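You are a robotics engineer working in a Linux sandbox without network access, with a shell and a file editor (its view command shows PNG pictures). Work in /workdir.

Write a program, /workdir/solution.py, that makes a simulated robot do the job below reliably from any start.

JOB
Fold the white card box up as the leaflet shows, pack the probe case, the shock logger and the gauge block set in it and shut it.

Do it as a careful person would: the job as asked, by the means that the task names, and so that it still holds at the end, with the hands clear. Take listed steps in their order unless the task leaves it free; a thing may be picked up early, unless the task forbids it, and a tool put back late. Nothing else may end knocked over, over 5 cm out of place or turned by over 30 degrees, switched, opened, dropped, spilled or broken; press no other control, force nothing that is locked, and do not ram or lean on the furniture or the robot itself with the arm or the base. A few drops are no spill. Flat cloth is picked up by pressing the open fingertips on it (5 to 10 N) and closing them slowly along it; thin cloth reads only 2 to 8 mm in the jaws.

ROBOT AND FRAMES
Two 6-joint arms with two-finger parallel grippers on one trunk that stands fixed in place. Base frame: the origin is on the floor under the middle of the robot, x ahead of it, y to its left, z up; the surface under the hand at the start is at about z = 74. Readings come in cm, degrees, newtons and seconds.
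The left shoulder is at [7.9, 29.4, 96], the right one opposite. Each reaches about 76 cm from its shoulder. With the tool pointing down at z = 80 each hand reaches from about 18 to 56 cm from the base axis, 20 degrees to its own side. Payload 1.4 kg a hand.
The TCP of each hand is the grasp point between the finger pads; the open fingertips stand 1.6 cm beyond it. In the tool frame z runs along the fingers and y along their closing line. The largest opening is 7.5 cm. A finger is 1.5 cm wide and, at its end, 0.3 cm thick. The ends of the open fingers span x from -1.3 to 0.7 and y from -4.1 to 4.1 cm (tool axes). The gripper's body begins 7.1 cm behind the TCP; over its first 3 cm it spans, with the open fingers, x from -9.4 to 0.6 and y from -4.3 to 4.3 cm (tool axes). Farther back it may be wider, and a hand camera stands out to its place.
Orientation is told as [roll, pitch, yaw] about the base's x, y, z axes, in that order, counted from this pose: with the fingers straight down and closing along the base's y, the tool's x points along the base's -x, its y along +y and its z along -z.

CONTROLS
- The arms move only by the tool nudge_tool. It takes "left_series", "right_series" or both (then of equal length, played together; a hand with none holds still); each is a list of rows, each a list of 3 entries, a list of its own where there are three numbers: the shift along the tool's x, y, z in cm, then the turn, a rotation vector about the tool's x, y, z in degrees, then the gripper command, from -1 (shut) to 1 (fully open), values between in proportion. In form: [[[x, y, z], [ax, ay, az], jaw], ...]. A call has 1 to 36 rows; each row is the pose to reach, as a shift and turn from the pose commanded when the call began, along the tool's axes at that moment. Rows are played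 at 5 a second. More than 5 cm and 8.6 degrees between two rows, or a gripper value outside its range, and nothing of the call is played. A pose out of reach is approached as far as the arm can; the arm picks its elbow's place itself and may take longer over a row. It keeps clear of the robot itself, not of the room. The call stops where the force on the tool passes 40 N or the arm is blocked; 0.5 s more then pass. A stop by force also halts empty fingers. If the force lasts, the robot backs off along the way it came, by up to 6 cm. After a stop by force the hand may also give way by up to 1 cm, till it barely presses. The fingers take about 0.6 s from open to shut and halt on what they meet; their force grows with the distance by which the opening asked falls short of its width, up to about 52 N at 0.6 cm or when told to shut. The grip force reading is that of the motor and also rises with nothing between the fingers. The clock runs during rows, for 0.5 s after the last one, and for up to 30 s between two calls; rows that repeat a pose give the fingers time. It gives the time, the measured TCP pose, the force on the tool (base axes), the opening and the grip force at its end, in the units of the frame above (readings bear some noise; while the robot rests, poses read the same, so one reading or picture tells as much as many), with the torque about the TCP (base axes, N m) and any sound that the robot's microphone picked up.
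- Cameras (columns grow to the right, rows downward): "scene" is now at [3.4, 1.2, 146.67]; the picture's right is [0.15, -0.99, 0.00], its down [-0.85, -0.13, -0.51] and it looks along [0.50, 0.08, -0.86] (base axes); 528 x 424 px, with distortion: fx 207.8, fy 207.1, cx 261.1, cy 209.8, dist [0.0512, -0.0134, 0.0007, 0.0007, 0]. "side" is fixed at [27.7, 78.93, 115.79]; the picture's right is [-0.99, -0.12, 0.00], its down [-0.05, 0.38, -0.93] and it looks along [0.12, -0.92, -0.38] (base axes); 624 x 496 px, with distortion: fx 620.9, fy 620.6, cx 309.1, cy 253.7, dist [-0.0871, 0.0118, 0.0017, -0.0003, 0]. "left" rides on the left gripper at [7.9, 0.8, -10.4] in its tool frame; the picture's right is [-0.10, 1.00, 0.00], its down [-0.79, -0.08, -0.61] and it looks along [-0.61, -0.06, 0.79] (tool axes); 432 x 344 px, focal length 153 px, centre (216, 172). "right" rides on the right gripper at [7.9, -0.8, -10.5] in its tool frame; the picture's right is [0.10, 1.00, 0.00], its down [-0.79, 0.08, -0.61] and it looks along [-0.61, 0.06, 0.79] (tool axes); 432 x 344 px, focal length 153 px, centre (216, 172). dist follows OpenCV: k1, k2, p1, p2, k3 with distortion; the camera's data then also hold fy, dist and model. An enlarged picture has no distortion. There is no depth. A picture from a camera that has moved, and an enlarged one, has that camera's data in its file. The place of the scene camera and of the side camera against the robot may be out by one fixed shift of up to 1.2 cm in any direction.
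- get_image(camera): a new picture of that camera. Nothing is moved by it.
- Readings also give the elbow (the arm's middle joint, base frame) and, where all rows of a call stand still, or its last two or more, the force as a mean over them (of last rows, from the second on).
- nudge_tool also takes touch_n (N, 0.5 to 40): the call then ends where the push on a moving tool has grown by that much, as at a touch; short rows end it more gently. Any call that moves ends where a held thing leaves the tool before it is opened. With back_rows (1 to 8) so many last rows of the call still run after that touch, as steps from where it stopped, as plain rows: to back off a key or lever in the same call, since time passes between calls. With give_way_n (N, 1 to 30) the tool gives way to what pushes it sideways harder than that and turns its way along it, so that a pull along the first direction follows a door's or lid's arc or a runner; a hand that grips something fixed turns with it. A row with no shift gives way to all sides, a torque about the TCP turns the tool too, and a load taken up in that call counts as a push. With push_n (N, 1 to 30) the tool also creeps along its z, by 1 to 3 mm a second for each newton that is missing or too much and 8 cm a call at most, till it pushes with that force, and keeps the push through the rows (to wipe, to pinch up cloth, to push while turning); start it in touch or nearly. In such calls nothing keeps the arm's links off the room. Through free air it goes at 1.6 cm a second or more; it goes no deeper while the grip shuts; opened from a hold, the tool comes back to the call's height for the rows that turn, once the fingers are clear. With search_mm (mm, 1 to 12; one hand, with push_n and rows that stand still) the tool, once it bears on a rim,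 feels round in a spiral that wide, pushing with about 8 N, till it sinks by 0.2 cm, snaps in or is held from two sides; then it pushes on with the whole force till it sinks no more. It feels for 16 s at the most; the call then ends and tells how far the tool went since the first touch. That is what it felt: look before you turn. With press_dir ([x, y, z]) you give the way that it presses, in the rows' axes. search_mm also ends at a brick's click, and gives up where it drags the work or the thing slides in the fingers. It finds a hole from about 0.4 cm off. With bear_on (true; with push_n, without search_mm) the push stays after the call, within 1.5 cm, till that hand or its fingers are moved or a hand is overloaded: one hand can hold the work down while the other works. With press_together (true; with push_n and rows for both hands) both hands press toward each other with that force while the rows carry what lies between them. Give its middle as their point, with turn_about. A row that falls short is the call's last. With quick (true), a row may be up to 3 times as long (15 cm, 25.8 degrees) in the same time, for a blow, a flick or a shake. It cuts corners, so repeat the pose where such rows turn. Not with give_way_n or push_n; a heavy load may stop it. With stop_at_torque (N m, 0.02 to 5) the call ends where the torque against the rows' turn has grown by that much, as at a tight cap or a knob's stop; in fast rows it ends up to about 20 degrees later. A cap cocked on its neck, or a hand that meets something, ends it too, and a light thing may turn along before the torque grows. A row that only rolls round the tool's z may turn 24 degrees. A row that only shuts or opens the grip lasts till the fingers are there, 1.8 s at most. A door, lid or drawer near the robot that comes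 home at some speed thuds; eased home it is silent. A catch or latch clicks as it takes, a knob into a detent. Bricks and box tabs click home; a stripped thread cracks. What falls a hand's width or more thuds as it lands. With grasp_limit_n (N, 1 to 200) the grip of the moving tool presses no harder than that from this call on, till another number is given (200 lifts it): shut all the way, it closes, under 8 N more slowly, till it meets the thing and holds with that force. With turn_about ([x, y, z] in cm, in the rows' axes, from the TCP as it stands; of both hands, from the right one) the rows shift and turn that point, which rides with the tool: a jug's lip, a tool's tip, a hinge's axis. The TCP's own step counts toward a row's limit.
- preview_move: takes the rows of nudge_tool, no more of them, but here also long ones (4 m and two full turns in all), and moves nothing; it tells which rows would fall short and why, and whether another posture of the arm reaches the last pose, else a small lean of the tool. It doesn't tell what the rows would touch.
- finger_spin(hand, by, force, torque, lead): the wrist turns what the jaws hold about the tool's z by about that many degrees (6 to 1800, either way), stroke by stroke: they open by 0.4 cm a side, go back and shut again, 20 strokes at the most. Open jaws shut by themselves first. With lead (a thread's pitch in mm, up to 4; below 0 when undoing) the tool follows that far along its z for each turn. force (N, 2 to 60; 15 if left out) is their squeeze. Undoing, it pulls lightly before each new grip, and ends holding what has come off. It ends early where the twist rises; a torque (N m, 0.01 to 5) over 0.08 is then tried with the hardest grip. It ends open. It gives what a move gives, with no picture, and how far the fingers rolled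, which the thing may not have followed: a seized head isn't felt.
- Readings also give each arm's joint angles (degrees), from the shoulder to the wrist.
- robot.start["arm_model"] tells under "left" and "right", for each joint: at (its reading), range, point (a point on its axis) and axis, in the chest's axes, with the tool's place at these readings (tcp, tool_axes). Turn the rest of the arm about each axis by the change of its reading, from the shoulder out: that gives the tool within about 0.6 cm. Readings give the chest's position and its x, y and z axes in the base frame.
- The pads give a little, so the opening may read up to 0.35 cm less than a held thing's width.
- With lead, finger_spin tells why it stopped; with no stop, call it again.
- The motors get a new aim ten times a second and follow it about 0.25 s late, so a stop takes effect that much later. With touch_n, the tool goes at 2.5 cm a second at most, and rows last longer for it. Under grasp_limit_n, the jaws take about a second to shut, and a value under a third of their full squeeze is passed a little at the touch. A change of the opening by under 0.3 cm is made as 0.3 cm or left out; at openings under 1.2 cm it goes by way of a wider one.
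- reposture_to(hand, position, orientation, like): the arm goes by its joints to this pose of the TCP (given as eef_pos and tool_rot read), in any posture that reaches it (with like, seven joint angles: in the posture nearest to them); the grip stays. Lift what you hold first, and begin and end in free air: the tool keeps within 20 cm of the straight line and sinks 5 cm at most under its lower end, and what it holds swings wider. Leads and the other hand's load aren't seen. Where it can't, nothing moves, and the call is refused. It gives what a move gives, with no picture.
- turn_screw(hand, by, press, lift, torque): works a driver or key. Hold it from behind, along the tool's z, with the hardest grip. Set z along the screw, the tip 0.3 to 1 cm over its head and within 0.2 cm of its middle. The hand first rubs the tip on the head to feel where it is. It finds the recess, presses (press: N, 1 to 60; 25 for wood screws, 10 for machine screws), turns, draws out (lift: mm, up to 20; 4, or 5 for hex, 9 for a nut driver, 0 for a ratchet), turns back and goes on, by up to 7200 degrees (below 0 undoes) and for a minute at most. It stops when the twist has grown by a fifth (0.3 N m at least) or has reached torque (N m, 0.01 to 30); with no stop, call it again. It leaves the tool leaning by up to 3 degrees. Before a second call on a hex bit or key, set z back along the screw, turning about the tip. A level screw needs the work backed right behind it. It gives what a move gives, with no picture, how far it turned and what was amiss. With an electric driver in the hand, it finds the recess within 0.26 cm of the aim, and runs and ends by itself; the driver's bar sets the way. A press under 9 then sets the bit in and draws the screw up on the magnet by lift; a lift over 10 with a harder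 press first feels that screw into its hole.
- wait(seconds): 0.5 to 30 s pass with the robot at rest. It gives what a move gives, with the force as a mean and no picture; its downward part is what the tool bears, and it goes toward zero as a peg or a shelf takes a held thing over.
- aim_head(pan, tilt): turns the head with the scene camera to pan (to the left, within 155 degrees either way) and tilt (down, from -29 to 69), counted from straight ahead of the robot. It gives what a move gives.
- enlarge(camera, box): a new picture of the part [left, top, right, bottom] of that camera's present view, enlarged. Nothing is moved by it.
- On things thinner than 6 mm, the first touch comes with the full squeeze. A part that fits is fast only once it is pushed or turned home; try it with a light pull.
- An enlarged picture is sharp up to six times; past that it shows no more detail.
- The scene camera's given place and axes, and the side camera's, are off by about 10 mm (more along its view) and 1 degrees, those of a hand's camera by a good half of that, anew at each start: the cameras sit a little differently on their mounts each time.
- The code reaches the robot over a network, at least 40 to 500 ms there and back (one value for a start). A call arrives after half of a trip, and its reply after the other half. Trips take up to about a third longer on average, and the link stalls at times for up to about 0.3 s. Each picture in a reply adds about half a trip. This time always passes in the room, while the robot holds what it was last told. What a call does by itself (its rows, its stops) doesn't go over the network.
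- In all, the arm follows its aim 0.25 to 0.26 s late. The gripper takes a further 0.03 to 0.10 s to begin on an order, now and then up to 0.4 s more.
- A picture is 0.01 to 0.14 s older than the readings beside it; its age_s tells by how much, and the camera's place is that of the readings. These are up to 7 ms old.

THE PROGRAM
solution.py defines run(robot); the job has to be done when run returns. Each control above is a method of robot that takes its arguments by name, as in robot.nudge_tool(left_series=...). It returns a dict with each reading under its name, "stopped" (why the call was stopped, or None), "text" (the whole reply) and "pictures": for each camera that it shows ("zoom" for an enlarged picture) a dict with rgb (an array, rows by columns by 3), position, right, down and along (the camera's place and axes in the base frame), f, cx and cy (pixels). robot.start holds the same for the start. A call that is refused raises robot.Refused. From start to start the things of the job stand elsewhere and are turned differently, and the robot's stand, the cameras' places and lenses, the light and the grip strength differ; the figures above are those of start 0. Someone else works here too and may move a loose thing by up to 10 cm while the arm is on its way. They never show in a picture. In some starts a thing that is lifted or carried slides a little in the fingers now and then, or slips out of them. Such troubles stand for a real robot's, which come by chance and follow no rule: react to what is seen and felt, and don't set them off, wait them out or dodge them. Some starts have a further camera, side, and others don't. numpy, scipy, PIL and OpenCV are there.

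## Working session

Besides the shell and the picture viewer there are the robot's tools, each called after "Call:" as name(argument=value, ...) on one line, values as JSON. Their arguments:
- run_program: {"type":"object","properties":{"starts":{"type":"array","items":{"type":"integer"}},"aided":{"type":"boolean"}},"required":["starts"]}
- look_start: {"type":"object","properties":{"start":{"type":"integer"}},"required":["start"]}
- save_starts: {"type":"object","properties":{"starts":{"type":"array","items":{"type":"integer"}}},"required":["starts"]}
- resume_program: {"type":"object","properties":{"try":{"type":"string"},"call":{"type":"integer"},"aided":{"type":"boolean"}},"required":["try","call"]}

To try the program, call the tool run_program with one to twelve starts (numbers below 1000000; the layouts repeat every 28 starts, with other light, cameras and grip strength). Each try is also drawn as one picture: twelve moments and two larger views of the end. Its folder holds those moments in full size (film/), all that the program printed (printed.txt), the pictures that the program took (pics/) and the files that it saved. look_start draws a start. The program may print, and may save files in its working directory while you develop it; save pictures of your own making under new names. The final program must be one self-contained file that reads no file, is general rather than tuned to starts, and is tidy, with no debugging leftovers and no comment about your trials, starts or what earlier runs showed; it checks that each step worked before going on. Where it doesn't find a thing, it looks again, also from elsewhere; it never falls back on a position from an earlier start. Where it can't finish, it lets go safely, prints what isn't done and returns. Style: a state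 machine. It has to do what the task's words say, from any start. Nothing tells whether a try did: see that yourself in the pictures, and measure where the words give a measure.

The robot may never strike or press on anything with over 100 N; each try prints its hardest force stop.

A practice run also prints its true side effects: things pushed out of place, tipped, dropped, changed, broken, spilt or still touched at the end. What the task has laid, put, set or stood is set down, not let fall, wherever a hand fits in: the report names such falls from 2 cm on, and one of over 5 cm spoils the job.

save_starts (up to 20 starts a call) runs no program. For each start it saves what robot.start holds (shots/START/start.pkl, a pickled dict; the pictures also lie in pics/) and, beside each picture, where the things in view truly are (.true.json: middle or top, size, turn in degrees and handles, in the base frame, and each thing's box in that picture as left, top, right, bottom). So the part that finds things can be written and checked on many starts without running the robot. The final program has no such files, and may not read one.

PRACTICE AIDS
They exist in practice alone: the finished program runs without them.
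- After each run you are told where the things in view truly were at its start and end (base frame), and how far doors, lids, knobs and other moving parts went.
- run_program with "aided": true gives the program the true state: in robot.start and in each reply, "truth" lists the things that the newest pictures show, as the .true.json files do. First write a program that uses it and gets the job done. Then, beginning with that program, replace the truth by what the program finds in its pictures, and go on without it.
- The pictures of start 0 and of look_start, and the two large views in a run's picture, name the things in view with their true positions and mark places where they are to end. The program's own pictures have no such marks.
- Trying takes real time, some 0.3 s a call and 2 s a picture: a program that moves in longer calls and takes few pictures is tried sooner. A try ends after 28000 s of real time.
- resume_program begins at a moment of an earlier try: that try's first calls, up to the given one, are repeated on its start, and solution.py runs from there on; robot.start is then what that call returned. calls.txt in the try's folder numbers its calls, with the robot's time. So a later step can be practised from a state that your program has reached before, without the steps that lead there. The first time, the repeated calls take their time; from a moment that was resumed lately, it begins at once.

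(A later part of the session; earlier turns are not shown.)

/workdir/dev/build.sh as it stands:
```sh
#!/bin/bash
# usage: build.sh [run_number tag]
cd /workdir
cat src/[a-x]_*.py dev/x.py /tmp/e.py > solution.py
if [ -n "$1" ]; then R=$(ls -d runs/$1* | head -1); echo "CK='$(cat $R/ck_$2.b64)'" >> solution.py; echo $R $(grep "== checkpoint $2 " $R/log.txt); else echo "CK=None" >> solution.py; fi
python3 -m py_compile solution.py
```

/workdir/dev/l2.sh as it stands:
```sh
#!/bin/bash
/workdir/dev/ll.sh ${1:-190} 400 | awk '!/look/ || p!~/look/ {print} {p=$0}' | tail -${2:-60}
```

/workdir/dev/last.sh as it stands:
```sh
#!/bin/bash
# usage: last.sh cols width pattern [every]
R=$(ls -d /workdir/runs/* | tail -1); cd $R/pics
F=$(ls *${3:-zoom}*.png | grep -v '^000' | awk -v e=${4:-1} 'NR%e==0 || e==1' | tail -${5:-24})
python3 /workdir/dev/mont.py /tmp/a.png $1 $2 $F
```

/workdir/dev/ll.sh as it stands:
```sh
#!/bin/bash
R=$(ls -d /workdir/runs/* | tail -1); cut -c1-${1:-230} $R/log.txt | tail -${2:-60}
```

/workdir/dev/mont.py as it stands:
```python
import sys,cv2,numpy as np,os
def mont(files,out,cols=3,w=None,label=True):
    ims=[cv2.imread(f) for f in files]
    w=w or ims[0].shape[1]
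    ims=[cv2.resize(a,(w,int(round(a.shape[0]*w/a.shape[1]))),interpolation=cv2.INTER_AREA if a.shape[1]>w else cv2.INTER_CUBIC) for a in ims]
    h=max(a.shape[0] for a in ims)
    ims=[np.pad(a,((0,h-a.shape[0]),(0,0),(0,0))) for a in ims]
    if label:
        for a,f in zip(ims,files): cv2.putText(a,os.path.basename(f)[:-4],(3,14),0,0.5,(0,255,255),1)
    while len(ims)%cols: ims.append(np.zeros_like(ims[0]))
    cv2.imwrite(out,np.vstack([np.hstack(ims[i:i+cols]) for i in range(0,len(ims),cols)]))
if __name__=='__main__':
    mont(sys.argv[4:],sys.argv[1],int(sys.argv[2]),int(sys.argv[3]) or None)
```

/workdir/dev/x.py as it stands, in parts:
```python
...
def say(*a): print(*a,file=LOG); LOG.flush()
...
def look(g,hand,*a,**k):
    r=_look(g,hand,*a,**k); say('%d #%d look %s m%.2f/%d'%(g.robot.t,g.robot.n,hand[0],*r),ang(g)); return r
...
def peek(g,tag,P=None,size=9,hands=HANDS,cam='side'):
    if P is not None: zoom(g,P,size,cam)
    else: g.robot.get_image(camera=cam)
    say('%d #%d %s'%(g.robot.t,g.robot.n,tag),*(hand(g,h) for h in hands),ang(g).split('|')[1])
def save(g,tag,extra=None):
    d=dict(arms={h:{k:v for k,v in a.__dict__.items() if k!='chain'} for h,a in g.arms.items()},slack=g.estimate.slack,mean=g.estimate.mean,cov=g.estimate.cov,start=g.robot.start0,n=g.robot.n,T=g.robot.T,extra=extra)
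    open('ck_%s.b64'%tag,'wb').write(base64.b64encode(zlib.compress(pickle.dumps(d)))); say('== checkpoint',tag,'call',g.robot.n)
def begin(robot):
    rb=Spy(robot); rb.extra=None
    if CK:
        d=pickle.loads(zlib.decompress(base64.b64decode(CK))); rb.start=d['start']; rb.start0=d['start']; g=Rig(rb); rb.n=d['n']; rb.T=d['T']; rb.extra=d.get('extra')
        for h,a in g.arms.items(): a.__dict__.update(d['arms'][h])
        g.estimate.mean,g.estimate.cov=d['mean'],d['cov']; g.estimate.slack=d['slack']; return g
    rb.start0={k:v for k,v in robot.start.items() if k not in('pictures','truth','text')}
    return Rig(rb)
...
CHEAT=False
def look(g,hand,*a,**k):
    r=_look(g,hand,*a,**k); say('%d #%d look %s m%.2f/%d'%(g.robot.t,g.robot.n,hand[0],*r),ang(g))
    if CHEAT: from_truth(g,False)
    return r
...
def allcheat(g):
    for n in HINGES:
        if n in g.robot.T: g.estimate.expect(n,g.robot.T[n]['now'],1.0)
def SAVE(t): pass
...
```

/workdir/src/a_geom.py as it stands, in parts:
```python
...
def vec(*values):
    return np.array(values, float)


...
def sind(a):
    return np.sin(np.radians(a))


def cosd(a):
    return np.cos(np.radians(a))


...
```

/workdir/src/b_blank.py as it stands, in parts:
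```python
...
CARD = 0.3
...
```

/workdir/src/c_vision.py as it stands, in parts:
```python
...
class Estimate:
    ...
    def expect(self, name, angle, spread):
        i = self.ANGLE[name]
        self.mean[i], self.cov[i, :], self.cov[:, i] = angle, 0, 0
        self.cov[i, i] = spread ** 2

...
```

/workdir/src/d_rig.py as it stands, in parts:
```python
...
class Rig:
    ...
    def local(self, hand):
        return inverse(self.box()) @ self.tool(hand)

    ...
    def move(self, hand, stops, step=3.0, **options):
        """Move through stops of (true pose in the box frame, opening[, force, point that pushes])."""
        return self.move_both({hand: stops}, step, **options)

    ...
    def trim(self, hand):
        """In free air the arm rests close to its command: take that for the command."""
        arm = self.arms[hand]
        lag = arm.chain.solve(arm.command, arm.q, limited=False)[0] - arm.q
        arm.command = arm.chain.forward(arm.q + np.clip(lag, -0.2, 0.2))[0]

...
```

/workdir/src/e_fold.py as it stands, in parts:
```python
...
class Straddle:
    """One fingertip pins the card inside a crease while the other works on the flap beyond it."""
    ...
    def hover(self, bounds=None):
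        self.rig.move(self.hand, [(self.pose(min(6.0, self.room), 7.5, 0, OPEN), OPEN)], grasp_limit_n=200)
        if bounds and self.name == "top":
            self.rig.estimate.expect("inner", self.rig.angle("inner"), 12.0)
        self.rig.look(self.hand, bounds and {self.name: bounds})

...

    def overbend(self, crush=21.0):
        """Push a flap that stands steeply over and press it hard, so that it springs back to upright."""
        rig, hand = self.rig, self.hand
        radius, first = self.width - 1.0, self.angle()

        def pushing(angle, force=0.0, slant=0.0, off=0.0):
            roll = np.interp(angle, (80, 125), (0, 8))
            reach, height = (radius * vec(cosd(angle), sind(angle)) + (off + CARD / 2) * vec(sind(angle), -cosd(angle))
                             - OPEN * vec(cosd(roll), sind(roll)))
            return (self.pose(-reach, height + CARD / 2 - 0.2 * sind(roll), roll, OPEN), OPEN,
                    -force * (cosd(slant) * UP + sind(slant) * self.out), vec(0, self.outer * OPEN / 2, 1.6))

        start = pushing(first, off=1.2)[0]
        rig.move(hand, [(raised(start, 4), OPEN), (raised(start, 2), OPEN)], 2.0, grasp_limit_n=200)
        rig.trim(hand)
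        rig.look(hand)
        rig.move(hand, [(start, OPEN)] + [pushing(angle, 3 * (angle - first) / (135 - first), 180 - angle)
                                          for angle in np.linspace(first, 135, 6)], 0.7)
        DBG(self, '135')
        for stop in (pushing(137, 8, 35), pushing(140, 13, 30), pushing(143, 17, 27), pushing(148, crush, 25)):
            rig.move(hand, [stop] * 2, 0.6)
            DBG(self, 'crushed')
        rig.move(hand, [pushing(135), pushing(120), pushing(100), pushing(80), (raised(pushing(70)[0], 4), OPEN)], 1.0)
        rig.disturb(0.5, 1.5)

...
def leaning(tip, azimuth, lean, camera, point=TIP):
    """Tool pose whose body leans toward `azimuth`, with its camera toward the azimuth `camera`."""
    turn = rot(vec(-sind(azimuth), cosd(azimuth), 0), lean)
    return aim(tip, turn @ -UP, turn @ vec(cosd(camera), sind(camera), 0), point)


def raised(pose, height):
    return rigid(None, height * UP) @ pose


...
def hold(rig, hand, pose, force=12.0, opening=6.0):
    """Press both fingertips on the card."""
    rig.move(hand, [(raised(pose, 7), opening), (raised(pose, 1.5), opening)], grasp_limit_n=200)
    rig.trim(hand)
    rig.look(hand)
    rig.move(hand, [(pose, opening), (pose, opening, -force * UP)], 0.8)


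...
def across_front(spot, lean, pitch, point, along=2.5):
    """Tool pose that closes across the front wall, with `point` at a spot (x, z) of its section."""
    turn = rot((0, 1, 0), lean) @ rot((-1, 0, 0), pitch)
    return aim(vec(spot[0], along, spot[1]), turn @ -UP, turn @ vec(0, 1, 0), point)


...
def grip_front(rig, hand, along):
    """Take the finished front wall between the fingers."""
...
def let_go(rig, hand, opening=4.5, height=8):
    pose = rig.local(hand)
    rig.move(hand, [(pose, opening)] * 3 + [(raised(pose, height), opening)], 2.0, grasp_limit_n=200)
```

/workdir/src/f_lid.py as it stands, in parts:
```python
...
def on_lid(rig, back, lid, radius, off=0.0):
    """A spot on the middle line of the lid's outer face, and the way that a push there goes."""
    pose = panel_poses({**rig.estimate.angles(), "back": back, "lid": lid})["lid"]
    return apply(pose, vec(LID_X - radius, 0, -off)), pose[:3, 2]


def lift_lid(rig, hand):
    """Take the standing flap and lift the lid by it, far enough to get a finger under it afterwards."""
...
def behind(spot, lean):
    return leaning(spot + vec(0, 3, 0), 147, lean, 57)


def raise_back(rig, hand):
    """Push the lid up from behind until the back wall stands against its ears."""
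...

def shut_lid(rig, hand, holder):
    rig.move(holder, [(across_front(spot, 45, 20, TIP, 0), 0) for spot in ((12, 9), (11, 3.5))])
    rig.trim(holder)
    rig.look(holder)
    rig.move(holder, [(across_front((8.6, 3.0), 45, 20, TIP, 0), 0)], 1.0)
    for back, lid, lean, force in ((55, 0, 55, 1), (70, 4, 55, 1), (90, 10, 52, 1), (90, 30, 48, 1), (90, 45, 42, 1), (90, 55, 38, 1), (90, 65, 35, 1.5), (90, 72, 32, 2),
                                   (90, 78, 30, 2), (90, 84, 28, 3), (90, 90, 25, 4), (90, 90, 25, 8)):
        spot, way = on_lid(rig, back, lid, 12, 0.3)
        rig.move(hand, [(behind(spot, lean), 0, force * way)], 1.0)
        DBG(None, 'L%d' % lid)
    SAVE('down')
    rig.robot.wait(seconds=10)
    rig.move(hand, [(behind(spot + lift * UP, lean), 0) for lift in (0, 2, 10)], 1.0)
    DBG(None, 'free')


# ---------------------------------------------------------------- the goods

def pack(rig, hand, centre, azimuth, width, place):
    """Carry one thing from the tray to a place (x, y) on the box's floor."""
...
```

```bash
cd /workdir; dev/l2.sh 200 70; dev/last.sh 2 600 zoom 1 25
```

```text
980 #497 look l m0.58/65 box 39.7 -10.5 y95 t0 (+0.4 +0.1 +0)| F=89 T=85 I=94 fl=98 s+=89 fe+=90? be+=85 w+=68 s-=89 fe-=90? be-=89 w-=78?
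996 #506 curled r tips [-22.    9.2   3.6] [-21.9   4.3   0.5] w5.8 g0 F[ 0  0 14]  F=89 T=85 I=94 fl=98 s+=89 fe+=90? be+=85 w+=84(68) s-=89 fe-=90? be-=89 w-=78?
998 #508 curled r tips [-21.9   8.2   3.1] [-21.9   5.2   0.6] w4.0 g0 F[ 0  2 12]  F=89 T=85 I=94 fl=98 s+=89 fe+=90? be+=85 w+=104(68) s-=89 fe-=90? be-=89 w-=78?
1001 #510 curled r tips [-21.9   6.9   1.4] [-21.9   6.1   0.6] w1.2 g2 F[ 1  3 10]  F=89 T=85 I=94 fl=98 s+=89 fe+=90? be+=85 w+=137(68) s-=89 fe-=90? be-=89 w-=78?
1016 #514 look r m0.62/91 box 39.7 -10.5 y95 t0 (+0.5 +0.1 +0)| F=89 T=85 I=94 fl=98 s+=89 fe+=90? be+=85 w+=82(99) s-=89 fe-=90? be-=89 w-=78?
== checkpoint wing+ call 514
1019 #516 look r m0.70/96 box 39.7 -10.5 y95 t0 (+0.6 +0.1 +0)| F=89 T=85 I=94 fl=98 s+=89 fe+=90? be+=85 w+=82? s-=89 fe-=90? be-=89 w-=78
1028 #521 curled r tips [-22.1  -4.9   0.2] [-22.1  -9.7   3.4] w5.8 g0 F[ 1  1 16]  F=89 T=85 I=94 fl=98 s+=89 fe+=90? be+=85 w+=82? s-=89 fe-=90? be-=89 w-=87(78)
1030 #523 curled r tips [-21.9  -5.3   0.2] [-21.9  -8.4   2.8] w4.0 g0 F[ 0 -2  9]  F=89 T=85 I=94 fl=98 s+=89 fe+=90? be+=85 w+=82? s-=89 fe-=90? be-=89 w-=110(78)
   >> stopped in row 5 (right hand): the arm was blocked (hand on something outside); the commanded pose is now the measured one
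1033 #525 curled r tips [-21.8  -7.8   1.7] [-21.7  -9.    2.9] w1.7 g1 F[1 0 0]  F=89 T=85 I=94 fl=98 s+=89 fe+=90? be+=85 w+=82? s-=89 fe-=90? be-=89 w-=115(78)
1050 #529 look r m0.81/132 box 39.1 -10.3 y92 t0 (+0.6 -0.0 +0)| F=89 T=85 I=94 fl=98 s+=89 fe+=90? be+=85 w+=82? s-=89 fe-=90? be-=89 w-=81
== checkpoint wing- call 529
```

```bash
cd /workdir; python3 - <<'E'
s=open('src/e_fold.py').read()
s=s.replace("def overbend(self, crush=21.0):","def overbend(self, crush=((137, 8, 35), (140, 13, 30), (143, 17, 27), (148, 21, 25)), dwell=0):")
s=s.replace('''        for stop in (pushing(137, 8, 35), pushing(140, 13, 30), pushing(143, 17, 27), pushing(148, crush, 25)):
            rig.move(hand, [stop] * 2, 0.6)
            DBG(self, 'crushed')
''','''        for stop in crush:
            rig.move(hand, [pushing(*stop)] * 2, 0.6)
            DBG(self, 'crushed')
        if dwell:
            rig.robot.wait(seconds=dwell)
''')
open('src/e_fold.py','w').write(s)
E
cat > /tmp/e.py <<'E'
def run(robot):
    global DBG,CHEAT,SAVE
    g=begin(robot); rb=g.robot; CHEAT=True; allcheat(g); SAVE=lambda t,x=None: save(g,t,x)
    DBG=lambda s,t: peek(g,t,vec(-20,0,3),16,['right'])
    hold(g,'left',leaning(vec(-1,0,CARD),10,25,10),16)
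    for name,along,width,cam,final in (('wing+',-22,4.07,[-1,0,0],158),('wing-',-22,4.07,[-1,0,0],158)):
        s=Straddle(g,'right',name,along,width,cam)
        s.hover()
        s.overbend(((140,7,35),(147,11,28),(153,15,22)),8); s.hover((30,130))
        save(g,name)
E
dev/build.sh 071 flap
```

```text
runs/071_start0 == checkpoint flap call 495
```

Call:
resume_program(try="071_start0", call=495, aided=true)

```text
start 0: the program ran to its end; ended at 1048 s after 36 calls; force stops 0; side effects: cal box is still touched; picture: runs/076_start0/film.png
truly, at the start (base frame, cm): white card box middle [39.1, -13.5, 74.1], turned 180.0 degrees; probe case middle [40.9, 23.1, 75.4], turned -91.0 degrees; white card box inside top [39.1, -13.7, 74.3], turned 180.0 degrees; shock logger middle [33.2, 22.9, 75.4], turned -84.0 degrees; gauge block set middle [48.6, 23.4, 75.3], turned -86.0 degrees; white card box right front ear middle [27.6, -2.6, 74.1], turned to -0.0 degrees (shut 90.0, open 0.0); white card box right side middle [27.5, -13.4, 74.1], turned to 0.0 degrees (shut 90.0, open 0.0); white card box front wall middle [39.2, -2.9, 74.1], turned to -0.0 degrees (shut 90.0, open 0.0); white card box wall top middle [39.2, -0.1, 74.1], turned to -0.0 degrees (shut 90.0, open 0.0); goods tray middle [40.9, 23.1, 74.5], turned -88.0 degrees; white card box inner wall middle [39.2, 2.7, 74.1], turned to 0.0 degrees (shut 90.0, open 0.0); white card box right back ear middle [27.4, -24.0, 74.1], turned to 0.0 degrees (shut 90.0, open 0.0); white card box back wall middle [39.0, -24.1, 74.1], turned to -0.0 degrees (shut 90.0, open 0.0); white card box left front ear middle [50.8, -2.8, 74.1], turned to -0.0 degrees (shut 90.0, open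 0.0); white card box left side middle [50.7, -13.6, 74.1], turned to 0.0 degrees (shut 90.0, open 0.0); white card box right lid wing middle [28.3, -34.4, 74.1], turned to 0.0 degrees (shut 90.0, open 0.0)
truly, at the end (base frame, cm): white card box middle [39.7, -10.5, 74.1], turned -175.0 degrees; probe case middle [40.9, 23.1, 75.4], turned -91.0 degrees; white card box inside top [39.7, -10.7, 74.3], turned -175.0 degrees; shock logger middle [33.2, 22.9, 75.4], turned -84.0 degrees; gauge block set middle [48.6, 23.4, 75.3], turned -86.0 degrees; white card box left lid wing middle [50.3, -30.7, 76.0], turned to 90.1 degrees (shut 90.0, open 0.0); white card box inner wall middle [39.0, -3.1, 76.7], turned to 94.4 degrees (shut 90.0, open 0.0); white card box front wall middle [38.9, -2.4, 76.6], turned to 89.4 degrees (shut 90.0, open 0.0); white card box wall top middle [38.9, -2.7, 79.1], turned to 84.7 degrees (shut 90.0, open 0.0); white card box left side middle [48.8, -9.7, 76.6], turned to 88.9 degrees (shut 90.0, open 0.0); white card box right side middle [30.5, -11.4, 76.6], turned to 88.9 degrees (shut 90.0, open 0.0); white card box left back ear middle [46.8, -17.8, 76.6], turned to 88.7 degrees (shut 90.0, open 0.0); white card box right back ear middle [34.0, -19.1, 76.6], turned to 85.2 degrees (shut 90.0, open 0.0); white card box back wall middle [40.7, -21.1, 74.1], turned to 0.1 degrees (shut 90.0, open 0.0); white card box lid middle [41.6, -31.2, 74.2], turned to -0.1 degrees (shut 90.0, open 0.0); white card box lid flap middle [42.3, -38.5, 76.1], turned to 97.6 degrees (shut 90.0, open 0.0)
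truly, parts that move: white card box right front ear turns from 90 (shut) to 0 (open) degrees: -0 at the start, -0 to -0 on the way, -0 at the end; white card box right side turns from 90 (shut) to 0 (open) degrees: 0 at the start, 0 to 88.9 on the way, 88.9 at the end; white card box front wall turns from 90 (shut) to 0 (open) degrees: -0 at the start, -0 to 89.4 on the way, 89.4 at the end; white card box wall top turns from 90 (shut) to 0 (open) degrees: -0 at the start, -0 to 84.7 on the way, 84.7 at the end; white card box inner wall turns from 90 (shut) to 0 (open) degrees: 0 at the start, 0 to 94.4 on the way, 94.4 at the end; white card box right back ear turns from 90 (shut) to 0 (open) degrees: 0 at the start, 0 to 85.3 on the way, 85.2 at the end; white card box back wall turns from 90 (shut) to 0 (open) degrees: -0 at the start, -0 to 0.1 on the way, 0.1 at the end; white card box left front ear turns from 90 (shut) to 0 (open) degrees: -0 at the start, -0 to -0 on the way, -0 at the end
```

```bash
cd /workdir; dev/l2.sh 200 70; dev/last.sh 2 600 zoom 1 25
```

```text
980 #497 look l m0.56/64 box 39.7 -10.5 y95 t0 (+0.4 +0.1 +0)| F=89 T=85 I=94 fl=98 s+=89 fe+=90? be+=85 w+=68 s-=89 fe-=90? be-=89 w-=78?
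994 #505 135 r tips [-22.    7.3   2.6] [-22.   -0.    1.3] w7.5 g2 F[0 5 2]  F=89 T=85 I=94 fl=98 s+=89 fe+=90? be+=85 w+=109(68) s-=89 fe-=90? be-=89 w-=78?
996 #507 crushed r tips [-22.    6.4   2.1] [-22.   -1.    0.9] w7.5 g2 F[-1  2  4]  F=89 T=85 I=94 fl=98 s+=89 fe+=90? be+=85 w+=133(68) s-=89 fe-=90? be-=89 w-=78?
999 #509 crushed r tips [-21.9   6.    1.7] [-21.9  -1.4   0.6] w7.5 g1 F[0 5 7]  F=89 T=85 I=94 fl=98 s+=89 fe+=90? be+=85 w+=147(68) s-=89 fe-=90? be-=89 w-=78?
1000 #511 crushed r tips [-21.9   5.9   1.6] [-21.9  -1.5   0.5] w7.5 g0 F[ 0  9 12]  F=89 T=85 I=94 fl=98 s+=89 fe+=90? be+=85 w+=148(68) s-=89 fe-=90? be-=89 w-=78?
1014 #515 look r m0.61/76 box 39.7 -10.5 y96 t0 (+0.6 -0.0 -1)| F=89 T=85 I=94 fl=98 s+=89 fe+=90? be+=85 w+=88(96) s-=89 fe-=90? be-=89 w-=78?
== checkpoint wing+ call 515
1017 #517 look r m0.66/91 box 39.7 -10.5 y96 t0 (+0.6 -0.0 -1)| F=89 T=85 I=94 fl=98 s+=89 fe+=90? be+=85 w+=88? s-=89 fe-=90? be-=89 w-=78
1024 #521 135 r tips [-22.1  -0.7   1. ] [-22.1  -8.1   2.2] w7.5 g2 F[ 0 -3  1]  F=89 T=85 I=94 fl=98 s+=89 fe+=90? be+=85 w+=88? s-=89 fe-=90? be-=89 w-=115(78)
1026 #523 crushed r tips [-22.    0.4   0.4] [-21.9  -7.    1.5] w7.5 g2 F[-1 -2  3]  F=89 T=85 I=94 fl=98 s+=89 fe+=90? be+=85 w+=88? s-=89 fe-=90? be-=89 w-=144(78)
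1029 #525 crushed r tips [-22.1   0.7   0.2] [-22.1  -6.7   1.2] w7.5 g0 F[ 0 -3  8]  F=89 T=85 I=94 fl=98 s+=89 fe+=90? be+=85 w+=88? s-=89 fe-=90? be-=89 w-=150(78)
1031 #527 crushed r tips [-22.1   1.    0. ] [-22.1  -6.4   1. ] w7.5 g0 F[ 1 -5 15]  F=89 T=85 I=94 fl=98 s+=89 fe+=90? be+=85 w+=88? s-=89 fe-=90? be-=89 w-=150(78)
1047 #531 look r m0.66/78 box 39.7 -10.5 y95 t0 (+0.6 -0.0 +0)| F=89 T=85 I=94 fl=98 s+=89 fe+=90? be+=85 w+=88? s-=89 fe-=90? be-=89 w-=90
== checkpoint wing- call 531
```

```bash
cd /workdir
cat > /tmp/e.py <<'E'
def run(robot):
    global DBG,CHEAT,SAVE
    g=begin(robot); rb=g.robot; CHEAT=True; allcheat(g); SAVE=lambda t,x=None: save(g,t,x)
    let_go(g,'left',6,9)
    grip_front(g,'left',0)
    lift_lid(g,'right')
    g.estimate.expect('back',7,2)
    raise_back(g,'right')
    let_go(g,'left')
    save(g,'backup')
    DBG=lambda s,t: peek(g,t,vec(0,0,7),16,['right'])
    shut_lid(g,'right','left')
    rb.wait(seconds=10); DBG(0,'later')
E
dev/build.sh 076 wing-
```

```text
runs/076_start0 == checkpoint wing- call 531
```

Call:
resume_program(try="076_start0", call=531, aided=true)

```text
start 0: the program ran to its end; ended at 1167 s after 57 calls; force stops 0; side effects: cal box front is still touched; picture: runs/077_start0/film.png
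truly, at the start (base frame, cm): white card box middle [39.1, -13.5, 74.1], turned 180.0 degrees; probe case middle [40.9, 23.1, 75.4], turned -91.0 degrees; white card box inside top [39.1, -13.7, 74.3], turned 180.0 degrees; shock logger middle [33.2, 22.9, 75.4], turned -84.0 degrees; gauge block set middle [48.6, 23.4, 75.3], turned -86.0 degrees; white card box right front ear middle [27.6, -2.6, 74.1], turned to -0.0 degrees (shut 90.0, open 0.0); white card box right side middle [27.5, -13.4, 74.1], turned to 0.0 degrees (shut 90.0, open 0.0); white card box front wall middle [39.2, -2.9, 74.1], turned to -0.0 degrees (shut 90.0, open 0.0); white card box wall top middle [39.2, -0.1, 74.1], turned to -0.0 degrees (shut 90.0, open 0.0); goods tray middle [40.9, 23.1, 74.5], turned -88.0 degrees; white card box inner wall middle [39.2, 2.7, 74.1], turned to 0.0 degrees (shut 90.0, open 0.0); white card box right back ear middle [27.4, -24.0, 74.1], turned to 0.0 degrees (shut 90.0, open 0.0); white card box back wall middle [39.0, -24.1, 74.1], turned to -0.0 degrees (shut 90.0, open 0.0); white card box left front ear middle [50.8, -2.8, 74.1], turned to -0.0 degrees (shut 90.0, open 0.0); white card box left side middle [50.7, -13.6, 74.1], turned to 0.0 degrees (shut 90.0, open 0.0); white card box right lid wing middle [28.3, -34.4, 74.1], turned to 0.0 degrees (shut 90.0, open 0.0)
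truly, at the end (base frame, cm): white card box middle [37.0, -10.5, 74.1], turned 165.0 degrees; probe case middle [40.9, 23.1, 75.4], turned -91.0 degrees; white card box inside top [37.0, -10.6, 74.3], turned 165.0 degrees; shock logger middle [33.2, 22.9, 75.4], turned -84.0 degrees; gauge block set middle [48.6, 23.4, 75.3], turned -86.0 degrees; white card box wall top middle [39.1, -2.9, 79.1], turned to 84.3 degrees (shut 90.0, open 0.0); white card box front wall middle [39.2, -2.6, 76.6], turned to 89.4 degrees (shut 90.0, open 0.0); white card box inner wall middle [39.0, -3.3, 76.7], turned to 94.8 degrees (shut 90.0, open 0.0); white card box lid flap middle [35.7, -15.4, 91.8], turned to 97.5 degrees (shut 90.0, open 0.0); white card box right side middle [28.2, -8.0, 76.6], turned to 89.5 degrees (shut 90.0, open 0.0); white card box lid middle [34.6, -19.3, 85.3], turned to 55.5 degrees (shut 90.0, open 0.0); white card box right lid wing middle [26.7, -15.1, 85.1], turned to 87.9 degrees (shut 90.0, open 0.0); white card box left side middle [45.9, -12.9, 76.6], turned to 89.5 degrees (shut 90.0, open 0.0); white card box left lid wing middle [43.5, -19.7, 85.1], turned to 90.0 degrees (shut 90.0, open 0.0); white card box right back ear middle [28.7, -16.5, 76.6], turned to 86.7 degrees (shut 90.0, open 0.0); white card box back wall middle [34.5, -19.8, 76.1], turned to 50.7 degrees (shut 90.0, open 0.0)
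truly, parts that move: white card box right front ear turns from 90 (shut) to 0 (open) degrees: -0 at the start, -0 to 90 on the way, 89.6 at the end; white card box right side turns from 90 (shut) to 0 (open) degrees: 0 at the start, 0 to 89.5 on the way, 89.5 at the end; white card box front wall turns from 90 (shut) to 0 (open) degrees: -0 at the start, -0 to 90.5 on the way, 89.4 at the end; white card box wall top turns from 90 (shut) to 0 (open) degrees: -0 at the start, -0 to 85.2 on the way, 84.3 at the end; white card box inner wall turns from 90 (shut) to 0 (open) degrees: 0 at the start, 0 to 95.6 on the way, 94.8 at the end; white card box right back ear turns from 90 (shut) to 0 (open) degrees: 0 at the start, 0 to 90.1 on the way, 86.7 at the end; white card box back wall turns from 90 (shut) to 0 (open) degrees: -0 at the start, -0.7 to 90.5 on the way, 50.7 at the end; white card box left front ear turns from 90 (shut) to 0 (open) degrees: -0 at the start, -0 to -0 on the way, -0 at the end
```

```bash
cd /workdir; dev/l2.sh 200 70; dev/last.sh 5 380 zoom 1 15
```

```text
1054 #534 look l m0.36/64 box 39.7 -10.5 y95 t0 (+0.6 -0.0 +0)| F=89 T=85 I=94 fl=98 s+=89 fe+=90 be+=85? w+=88? s-=89 fe-=90? be-=89 w-=90
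== checkpoint backup call 555
1111 #557 look l m0.25/52 box 39.9 -10.4 y95 t0 (+0.4 -0.1 +0)| F=89 T=84 I=95 B=44(7) L=7(-2) fl=98 s+=89 fe+=90? be+=86 w+=88 s-=89 fe-=90? be-=89? w-=90
1116 #561 L0 r tips [-18.2   2.7  13.7] [-18.2   2.7  13.7] w0.0 g40 F[-2 -2 -1]  F=89 T=84 I=95 B=51(44) L=7 fl=98 s+=89 fe+=90? be+=86 w+=88 s-=89 fe-=90? be-=89? w-=90
1119 #563 L4 r tips [-13.4   2.6  16.2] [-13.4   2.6  16.2] w0.0 g40 F[-2 -2 -1]  F=89 T=84 I=95 B=66(44) L=9 fl=98 s+=89 fe+=90? be+=88 w+=88 s-=89 fe-=90? be-=89? w-=90
1122 #565 L10 r tips [-6.1  1.5 16.9] [-6.1  1.5 16.9] w0.0 g39 F[-1 -1  0]  F=89 T=84 I=95 B=80(44) L=10(7) fl=98 s+=89 fe+=90? be+=89 w+=88 s-=89 fe-=90? be-=89? w-=90
1125 #567 L30 r tips [-2.2  0.8 15.8] [-2.2  0.8 15.8] w0.0 g40 F[-2  0 -2]  F=89 T=84 I=95 B=90(44) L=15(7) fl=98 s+=89 fe+=90? be+=90(86) w+=88 s-=89? fe-=90? be-=90 w-=90
1127 #569 L45 r tips [ 0.2  0.9 14.1] [ 0.2  0.9 14.1] w0.0 g40 F[-2 -1  1]  F=89 T=84 I=95 B=90(44) L=39(7) fl=98 s+=89 fe+=90? be+=90(86) w+=88 s-=89? fe-=90? be-=90 w-=90
1129 #571 L55 r tips [ 1.6  1.1 12.6] [ 1.6  1.1 12.6] w0.0 g40 F[-2  2  1]  F=89 T=84 I=95 B=90(44) L=57(7) fl=98 s+=89 fe+=90 be+=90(86) w+=88 s-=89? fe-=90? be-=90? w-=90
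1131 #573 L65 r tips [ 1.6  1.  10.2] [ 1.6  1.  10.2] w0.0 g40 F[-1  0  1]  F=89 T=84 I=95 B=90(44) L=62(7) fl=97 s+=89 fe+=90? be+=90(86) w+=88 s-=89 fe-=90? be-=90? w-=90
1132 #575 L72 r tips [2.2 1.  8.8] [2.2 1.  8.8] w0.0 g40 F[-1  2  1]  F=89 T=84 I=95 B=90(44) L=70(7) fl=97 s+=89 fe+=90? be+=90(86) w+=88 s-=89 fe-=90? be-=90? w-=90
1134 #577 L78 r tips [2.5 1.1 7.7] [2.5 1.1 7.7] w0.0 g40 F[-1  0  1]  F=89 T=84 I=95 B=90(44) L=77(7) fl=97 s+=89 fe+=90? be+=90(86) w+=88 s-=89 fe-=90? be-=90? w-=90
1136 #579 L84 r tips [2.7 1.3 6.3] [2.7 1.3 6.3] w0.0 g40 F[-1  2  1]  F=89 T=84 I=95 B=90(44) L=84(7) fl=97 s+=89 fe+=90? be+=90(86) w+=88 s-=89 fe-=90? be-=90? w-=90
1138 #581 L90 r tips [2.8 1.3 5.1] [2.8 1.3 5.1] w0.0 g40 F[-1  0  3]  F=89 T=84 I=95 B=90(44) L=91(7) fl=97 s+=89 fe+=90? be+=90(86) w+=88 s-=89 fe-=90? be-=90? w-=90
1139 #583 L90 r tips [2.6 1.3 4.7] [2.6 1.3 4.7] w0.0 g41 F[0 0 5]  F=89 T=84 I=95 B=90(44) L=92(7) fl=98 s+=90 fe+=90? be+=90(86) w+=88 s-=90 fe-=90? be-=90? w-=90
== checkpoint down call 583
1155 #586 free r tips [ 3.1  1.1 15.2] [ 3.1  1.1 15.2] w0.0 g40 F[ 0  1 -1]  F=89 T=84 I=95 B=51(44) L=56(7) fl=98 s+=90 fe+=90? be+=87 w+=88 s-=90 fe-=90? be-=90? w-=90
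1166 #588 later r tips [ 3.2  1.1 15.2] [ 3.2  1.1 15.2] w0.0 g40 F[ 0  1 -1]  F=89 T=84 I=95 B=51(44) L=56(7) fl=98 s+=90 fe+=90? be+=87 w+=88 s-=90 fe-=90? be-=90? w-=90
```

View /tmp/a.png

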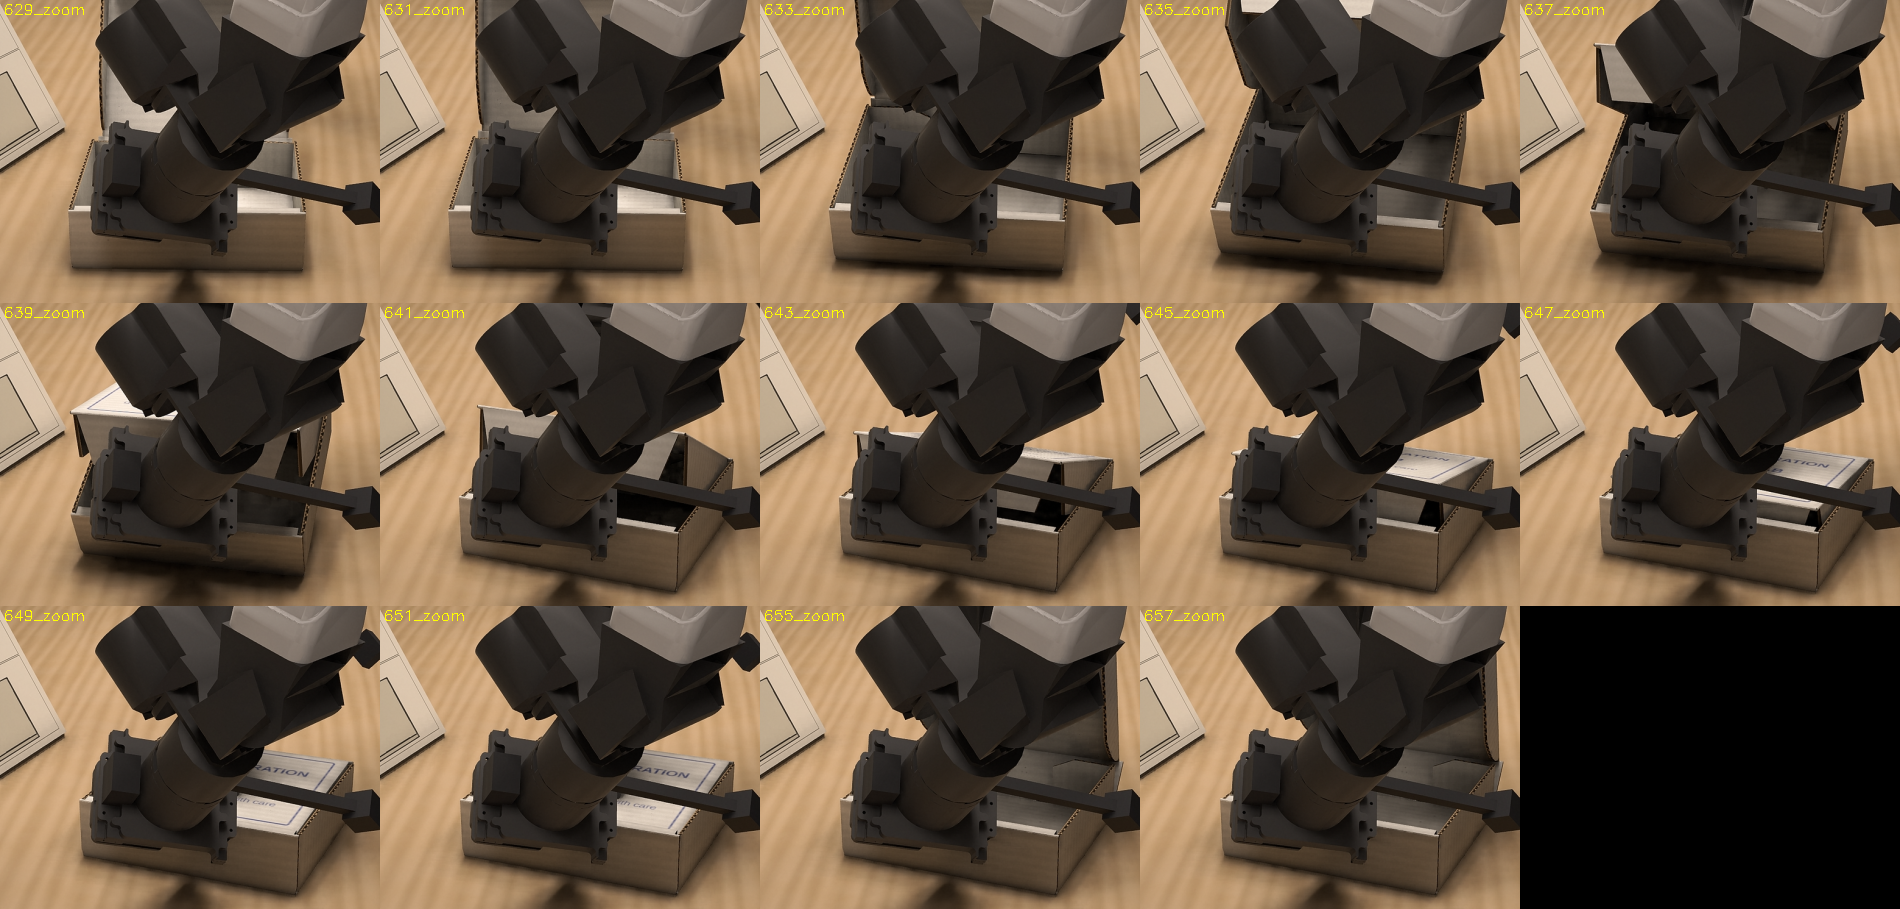

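```bash
cd /workdir
cat > /tmp/e.py <<'E'
def run(robot):
    global DBG,CHEAT,SAVE
    import time
    g=begin(robot); rb=g.robot; CHEAT=True; allcheat(g); SAVE=lambda t,x=None: save(g,t,x)
    DBG=lambda s,t: peek(g,t,vec(0,0,7),16,['right'])
    t=time.time()
    for k in range(8): rb.wait(seconds=30)
    say('real',time.time()-t)
    DBG(0,'held')
    L=g.local('right')
    for h in (0.5,1,2,4,10):
        g.move('right',[(raised(L,h),0)],1.0); DBG(0,'up')
    rb.wait(seconds=30); DBG(0,'later')
E
dev/build.sh 077 down
```

```text
runs/077_start0 == checkpoint down call 583
```

Call:
resume_program(try="077_start0", call=583, aided=true)

```text
start 0: the program ran to its end; ended at 1430 s after 22 calls; force stops 0; side effects: cal box front is still touched; cal box lid is still touched; picture: runs/078_start0/film.png
truly, at the start (base frame, cm): white card box middle [39.1, -13.5, 74.1], turned 180.0 degrees; probe case middle [40.9, 23.1, 75.4], turned -91.0 degrees; white card box inside top [39.1, -13.7, 74.3], turned 180.0 degrees; shock logger middle [33.2, 22.9, 75.4], turned -84.0 degrees; gauge block set middle [48.6, 23.4, 75.3], turned -86.0 degrees; white card box right front ear middle [27.6, -2.6, 74.1], turned to -0.0 degrees (shut 90.0, open 0.0); white card box right side middle [27.5, -13.4, 74.1], turned to 0.0 degrees (shut 90.0, open 0.0); white card box front wall middle [39.2, -2.9, 74.1], turned to -0.0 degrees (shut 90.0, open 0.0); white card box wall top middle [39.2, -0.1, 74.1], turned to -0.0 degrees (shut 90.0, open 0.0); goods tray middle [40.9, 23.1, 74.5], turned -88.0 degrees; white card box inner wall middle [39.2, 2.7, 74.1], turned to 0.0 degrees (shut 90.0, open 0.0); white card box right back ear middle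 [27.4, -24.0, 74.1], turned to 0.0 degrees (shut 90.0, open 0.0); white card box back wall middle [39.0, -24.1, 74.1], turned to -0.0 degrees (shut 90.0, open 0.0); white card box left front ear middle [50.8, -2.8, 74.1], turned to -0.0 degrees (shut 90.0, open 0.0); white card box left side middle [50.7, -13.6, 74.1], turned to 0.0 degrees (shut 90.0, open 0.0); white card box right lid wing middle [28.3, -34.4, 74.1], turned to 0.0 degrees (shut 90.0, open 0.0)
truly, at the end (base frame, cm): white card box middle [36.9, -10.5, 74.1], turned 164.0 degrees; probe case middle [40.9, 23.1, 75.4], turned -91.0 degrees; shock logger middle [33.2, 22.9, 75.4], turned -84.0 degrees; gauge block set middle [48.6, 23.4, 75.3], turned -86.0 degrees; white card box front wall middle [39.1, -2.6, 76.6], turned to 89.4 degrees (shut 90.0, open 0.0); white card box wall top middle [39.0, -2.9, 79.1], turned to 84.3 degrees (shut 90.0, open 0.0); white card box inner wall middle [38.9, -3.3, 76.7], turned to 94.8 degrees (shut 90.0, open 0.0); white card box lid flap middle [38.0, -6.6, 86.9], turned to 97.4 degrees (shut 90.0, open 0.0); white card box lid middle [36.1, -13.3, 83.8], turned to 60.2 degrees (shut 90.0, open 0.0); white card box right lid wing middle [28.1, -9.6, 82.5], turned to 87.9 degrees (shut 90.0, open 0.0); white card box right side middle [28.1, -8.0, 76.6], turned to 89.5 degrees (shut 90.0, open 0.0); white card box left lid wing middle [44.9, -14.3, 82.5], turned to 89.8 degrees (shut 90.0, open 0.0); white card box left side middle [45.8, -12.9, 76.6], turned to 89.5 degrees (shut 90.0, open 0.0); white card box back wall middle [34.6, -18.7, 76.6], turned to 80.7 degrees (shut 90.0, open 0.0); white card box right back ear middle [28.6, -16.3, 76.6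], turned to 88.9 degrees (shut 90.0, open 0.0); white card box left back ear middle [41.0, -19.8, 76.6], turned to 88.9 degrees (shut 90.0, open 0.0)
truly, parts that move: white card box right front ear turns from 90 (shut) to 0 (open) degrees: -0 at the start, -0 to -0 on the way, -0 at the end; white card box right side turns from 90 (shut) to 0 (open) degrees: 0 at the start, 0 to 89.5 on the way, 89.5 at the end; white card box front wall turns from 90 (shut) to 0 (open) degrees: -0 at the start, -0 to 90.5 on the way, 89.4 at the end; white card box wall top turns from 90 (shut) to 0 (open) degrees: -0 at the start, -0 to 85.2 on the way, 84.3 at the end; white card box inner wall turns from 90 (shut) to 0 (open) degrees: 0 at the start, 0 to 95.6 on the way, 94.8 at the end; white card box right back ear turns from 90 (shut) to 0 (open) degrees: 0 at the start, 0 to 90.1 on the way, 88.9 at the end; white card box back wall turns from 90 (shut) to 0 (open) degrees: -0 at the start, -0.7 to 90.5 on the way, 80.7 at the end; white card box left front ear turns from 90 (shut) to 0 (open) degrees: -0 at the start, -0 to -0 on the way, -0 at the end
```

```bash
cd /workdir; dev/l2.sh 200 70
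```

```text
real 308.8732011318207
1387 #593 held r tips [2.6 1.2 4.7] [2.6 1.2 4.7] w0.0 g41 F[0 0 5]  F=89 T=84 I=95 B=90 L=92 fl=103(98) s+=90 fe+=90? be+=90 w+=88 s-=90 fe-=90? be-=90? w-=90
1389 #595 up r tips [2.6 1.3 5.1] [2.6 1.3 5.1] w0.0 g40 F[-1  0  1]  F=89 T=84 I=95 B=90 L=92 fl=98 s+=90 fe+=90? be+=90 w+=88 s-=90 fe-=90? be-=90? w-=90
1391 #597 up r tips [2.6 1.3 5.6] [2.6 1.3 5.6] w0.0 g40 F[ 0 -2 -1]  F=89 T=84 I=95 B=89 L=90 fl=98 s+=90 fe+=90? be+=90 w+=88 s-=90 fe-=90? be-=90? w-=90
1393 #599 up r tips [2.6 1.5 6.5] [2.6 1.5 6.5] w0.0 g40 F[ 0  0 -1]  F=89 T=84 I=95 B=87(90) L=86(92) fl=98 s+=90 fe+=90? be+=89 w+=88 s-=90 fe-=90? be-=90? w-=90
1395 #601 up r tips [2.6 1.5 8.4] [2.6 1.5 8.4] w0.0 g40 F[ 0  0 -1]  F=89 T=84 I=95 B=86(90) L=78(92) fl=98 s+=90 fe+=90? be+=89 w+=88 s-=90 fe-=90? be-=90? w-=90
1397 #603 up r tips [ 2.6  1.5 14.5] [ 2.6  1.5 14.5] w0.0 g40 F[ 0 -2  0]  F=89 T=84 I=95 B=81(90) L=60(92) fl=98 s+=90 fe+=90? be+=89 w+=88 s-=90 fe-=90? be-=90? w-=90
1429 #605 later r tips [ 2.6  1.5 14.5] [ 2.6  1.5 14.5] w0.0 g40 F[ 0 -2  0]  F=89 T=84 I=95 B=81(90) L=60(92) fl=97 s+=90 fe+=90? be+=89 w+=88 s-=90 fe-=90? be-=90? w-=90
```

```bash
cd /workdir
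python3 - <<'E'
s=open('src/f_lid.py').read()
a=s.index('def shut_lid'); b=s.index('# ---------------------------------------------------------------- the goods')
s=s[:a]+'''def shoehorn(lean, depth, lift=0.0):
    """Stop at which the fingers straddle the front wall, the inner one lying on its top as a ramp."""
    opening = (1.1 + depth * sind(lean)) / cosd(lean) + 0.3
    tip = vec(7.2, 5.25 + lift) - depth * vec(sind(lean), cosd(lean))
    return across_front(tip, lean, 20, vec(0, -opening / 2, 1.6), 0.5), opening


def shut_lid(rig, hand, holder):
    def pushing(back, lid, force):
        spot, way = on_lid(rig, back, lid, 11, 0.3)
        return behind(spot - vec(0, 1.5, 0), np.interp(lid, (0, 90), (55, 35))), 0, force * way

    rig.move(holder, [(shoehorn(45, 1.0, lift)[0], 4.0) for lift in (7, 3)], grasp_limit_n=200)
    rig.trim(holder)
    rig.look(holder)
    rig.move(holder, [(shoehorn(45, 1.0)[0], 4.0)] + [shoehorn(45, 1.0)] * 2, 1.0)
    DBG(None, 'horn')
    rig.move(hand, [pushing(*stop) for stop in ((55, 0, 1), (70, 4, 1), (90, 10, 1), (90, 30, 1), (90, 45, 1), (90, 55, 1), (90, 63, 1))], 1.5)
    DBG(None, 'L63')
    SAVE('ajar')
    rig.move(holder, [shoehorn(lean, 1.0) for lean in (35, 25)], 1.0)
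    DBG(None, 'steep')
    for lid, force in ((68, 2), (73, 3), (78, 3), (81, 3)):
        rig.move(hand, [pushing(90, lid, force)], 0.7)
        DBG(None, 'L%d' % lid)
    rig.move(holder, [shoehorn(45, 0.5), shoehorn(50, -1.0), shoehorn(50, -4.0)], 0.7)
    DBG(None, 'out')
    for lid, force in ((86, 3), (90, 4), (90, 8)):
        rig.move(hand, [pushing(90, lid, force)], 0.7)
        DBG(None, 'L%d' % lid)
    rig.robot.wait(seconds=4)
    pose = pushing(90, 90, 0)[0]
    rig.move(hand, [(raised(pose, lift), 0) for lift in (0, 2, 10)], 1.0)
    DBG(None, 'free')


'''+s[b:]
open('src/f_lid.py','w').write(s)
s=open('src/e_fold.py').read()
s=s.replace("roll = np.interp(angle, (80, 125), (0, 8))","roll = np.interp(angle, (80, 125), (0, 6))")
open('src/e_fold.py','w').write(s)
E
cat > /tmp/e.py <<'E'
def run(robot):
    global DBG,CHEAT,SAVE
    import time; t0=time.time()
    g=begin(robot); rb=g.robot; CHEAT=True; allcheat(g); SAVE=lambda t,x=None: save(g,t,x)
    hold(g,'left',leaning(vec(-1,0,CARD),10,25,10),16)
    for name in ('wing+','wing-'):
        s=Straddle(g,'right',name,-22,4.07,[-1,0,0])
        s.hover()
        s.overbend(((140,7,35),(147,11,28)),6); s.hover((30,130))
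    let_go(g,'left',6,9)
    grip_front(g,'left',0)
    lift_lid(g,'right')
    g.estimate.expect('back',7,2)
    raise_back(g,'right')
    let_go(g,'left')
    save(g,'backup'); say('real',time.time()-t0)
    for name,w,place in (('gauge block set',4.6,(0.5,-5.1)),('shock logger',4.2,(0.5,5.2)),('probe case',3.4,(-0.4,0.15))):
        t=rb.T[name]; az=t['yaw']%180
        pack(g,'left',t['centre'],az,w,place)
    save(g,'packed'); say('real',time.time()-t0)
    DBG=lambda s,t: peek(g,t,vec(0,0,7),16)
    shut_lid(g,'right','left')
    rb.wait(seconds=10); DBG(0,'later'); say('real',time.time()-t0)
E
dev/build.sh 071 flapup
```

```text
runs/071_start0 == checkpoint flapup call 486
```

Call:
resume_program(try="071_start0", call=486, aided=true)

```text
start 0: the program ran to its end; ended at 1179 s after 97 calls; force stops 2, the hardest at 47 N; side effects: cal box front is still touched; cal box inner is still touched; cal box flap is still touched; picture: runs/079_start0/film.png
truly, at the start (base frame, cm): white card box middle [39.1, -13.5, 74.1], turned 180.0 degrees; probe case middle [40.9, 23.1, 75.4], turned -91.0 degrees; white card box inside top [39.1, -13.7, 74.3], turned 180.0 degrees; shock logger middle [33.2, 22.9, 75.4], turned -84.0 degrees; gauge block set middle [48.6, 23.4, 75.3], turned -86.0 degrees; white card box right front ear middle [27.6, -2.6, 74.1], turned to -0.0 degrees (shut 90.0, open 0.0); white card box right side middle [27.5, -13.4, 74.1], turned to 0.0 degrees (shut 90.0, open 0.0); white card box front wall middle [39.2, -2.9, 74.1], turned to -0.0 degrees (shut 90.0, open 0.0); white card box wall top middle [39.2, -0.1, 74.1], turned to -0.0 degrees (shut 90.0, open 0.0); goods tray middle [40.9, 23.1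, 74.5], turned -88.0 degrees; white card box inner wall middle [39.2, 2.7, 74.1], turned to 0.0 degrees (shut 90.0, open 0.0); white card box right back ear middle [27.4, -24.0, 74.1], turned to 0.0 degrees (shut 90.0, open 0.0); white card box back wall middle [39.0, -24.1, 74.1], turned to -0.0 degrees (shut 90.0, open 0.0); white card box left front ear middle [50.8, -2.8, 74.1], turned to -0.0 degrees (shut 90.0, open 0.0); white card box left side middle [50.7, -13.6, 74.1], turned to 0.0 degrees (shut 90.0, open 0.0); white card box right lid wing middle [28.3, -34.4, 74.1], turned to 0.0 degrees (shut 90.0, open 0.0)
truly, at the end (base frame, cm): white card box middle [38.0, -8.5, 80.5], turned -173.0 degrees; probe case middle [38.0, -7.4, 81.1], turned -80.0 degrees; white card box inside top [38.1, -8.6, 80.7], turned -173.0 degrees; shock logger middle [32.7, -6.4, 80.4], turned -80.0 degrees; gauge block set middle [42.7, -5.0, 79.4], turned -80.0 degrees; white card box wall top middle [36.8, 0.7, 80.3], turned to 84.8 degrees (shut 90.0, open 0.0); white card box lid flap middle [37.0, -1.2, 79.5], turned to 97.1 degrees (shut 90.0, open 0.0); white card box inner wall middle [36.9, -1.0, 78.5], turned to 94.4 degrees (shut 90.0, open 0.0); white card box front wall middle [36.8, -0.4, 78.0], turned to 89.3 degrees (shut 90.0, open 0.0); white card box right front ear middle [30.7, -1.5, 78.7], turned to 89.6 degrees (shut 90.0, open 0.0); white card box lid middle [38.1, -6.4, 85.1], turned to 91.6 degrees (shut 90.0, open 0.0); white card box back wall middle [39.2, -14.0, 87.1], turned to 87.0 degrees (shut 90.0, open 0.0); white card box right back ear middle [32.8, -14.5, 87.3], turned to 89.3 degrees (shut 90.0, open 0.0); white card box left front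 ear middle [43.0, 0.1, 77.8], turned to 89.6 degrees (shut 90.0, open 0.0); white card box right lid wing middle [29.4, -8.2, 84.0], turned to 87.9 degrees (shut 90.0, open 0.0); white card box left back ear middle [45.5, -12.8, 86.4], turned to 89.3 degrees (shut 90.0, open 0.0)
truly, parts that move: white card box right front ear turns from 90 (shut) to 0 (open) degrees: -0 at the start, -0 to 89.9 on the way, 89.6 at the end; white card box right side turns from 90 (shut) to 0 (open) degrees: 0 at the start, 0 to 89.1 on the way, 89.1 at the end; white card box front wall turns from 90 (shut) to 0 (open) degrees: -0 at the start, -0 to 90.4 on the way, 89.3 at the end; white card box wall top turns from 90 (shut) to 0 (open) degrees: -0 at the start, -0 to 85.6 on the way, 84.8 at the end; white card box inner wall turns from 90 (shut) to 0 (open) degrees: 0 at the start, 0 to 95.6 on the way, 94.4 at the end; white card box right back ear turns from 90 (shut) to 0 (open) degrees: 0 at the start, -7.4 to 145 on the way, 89.3 at the end; white card box back wall turns from 90 (shut) to 0 (open) degrees: -0 at the start, -1.7 to 90.5 on the way, 87 at the end; white card box left front ear turns from 90 (shut) to 0 (open) degrees: -0 at the start, -0 to 89.6 on the way, 89.6 at the end
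```

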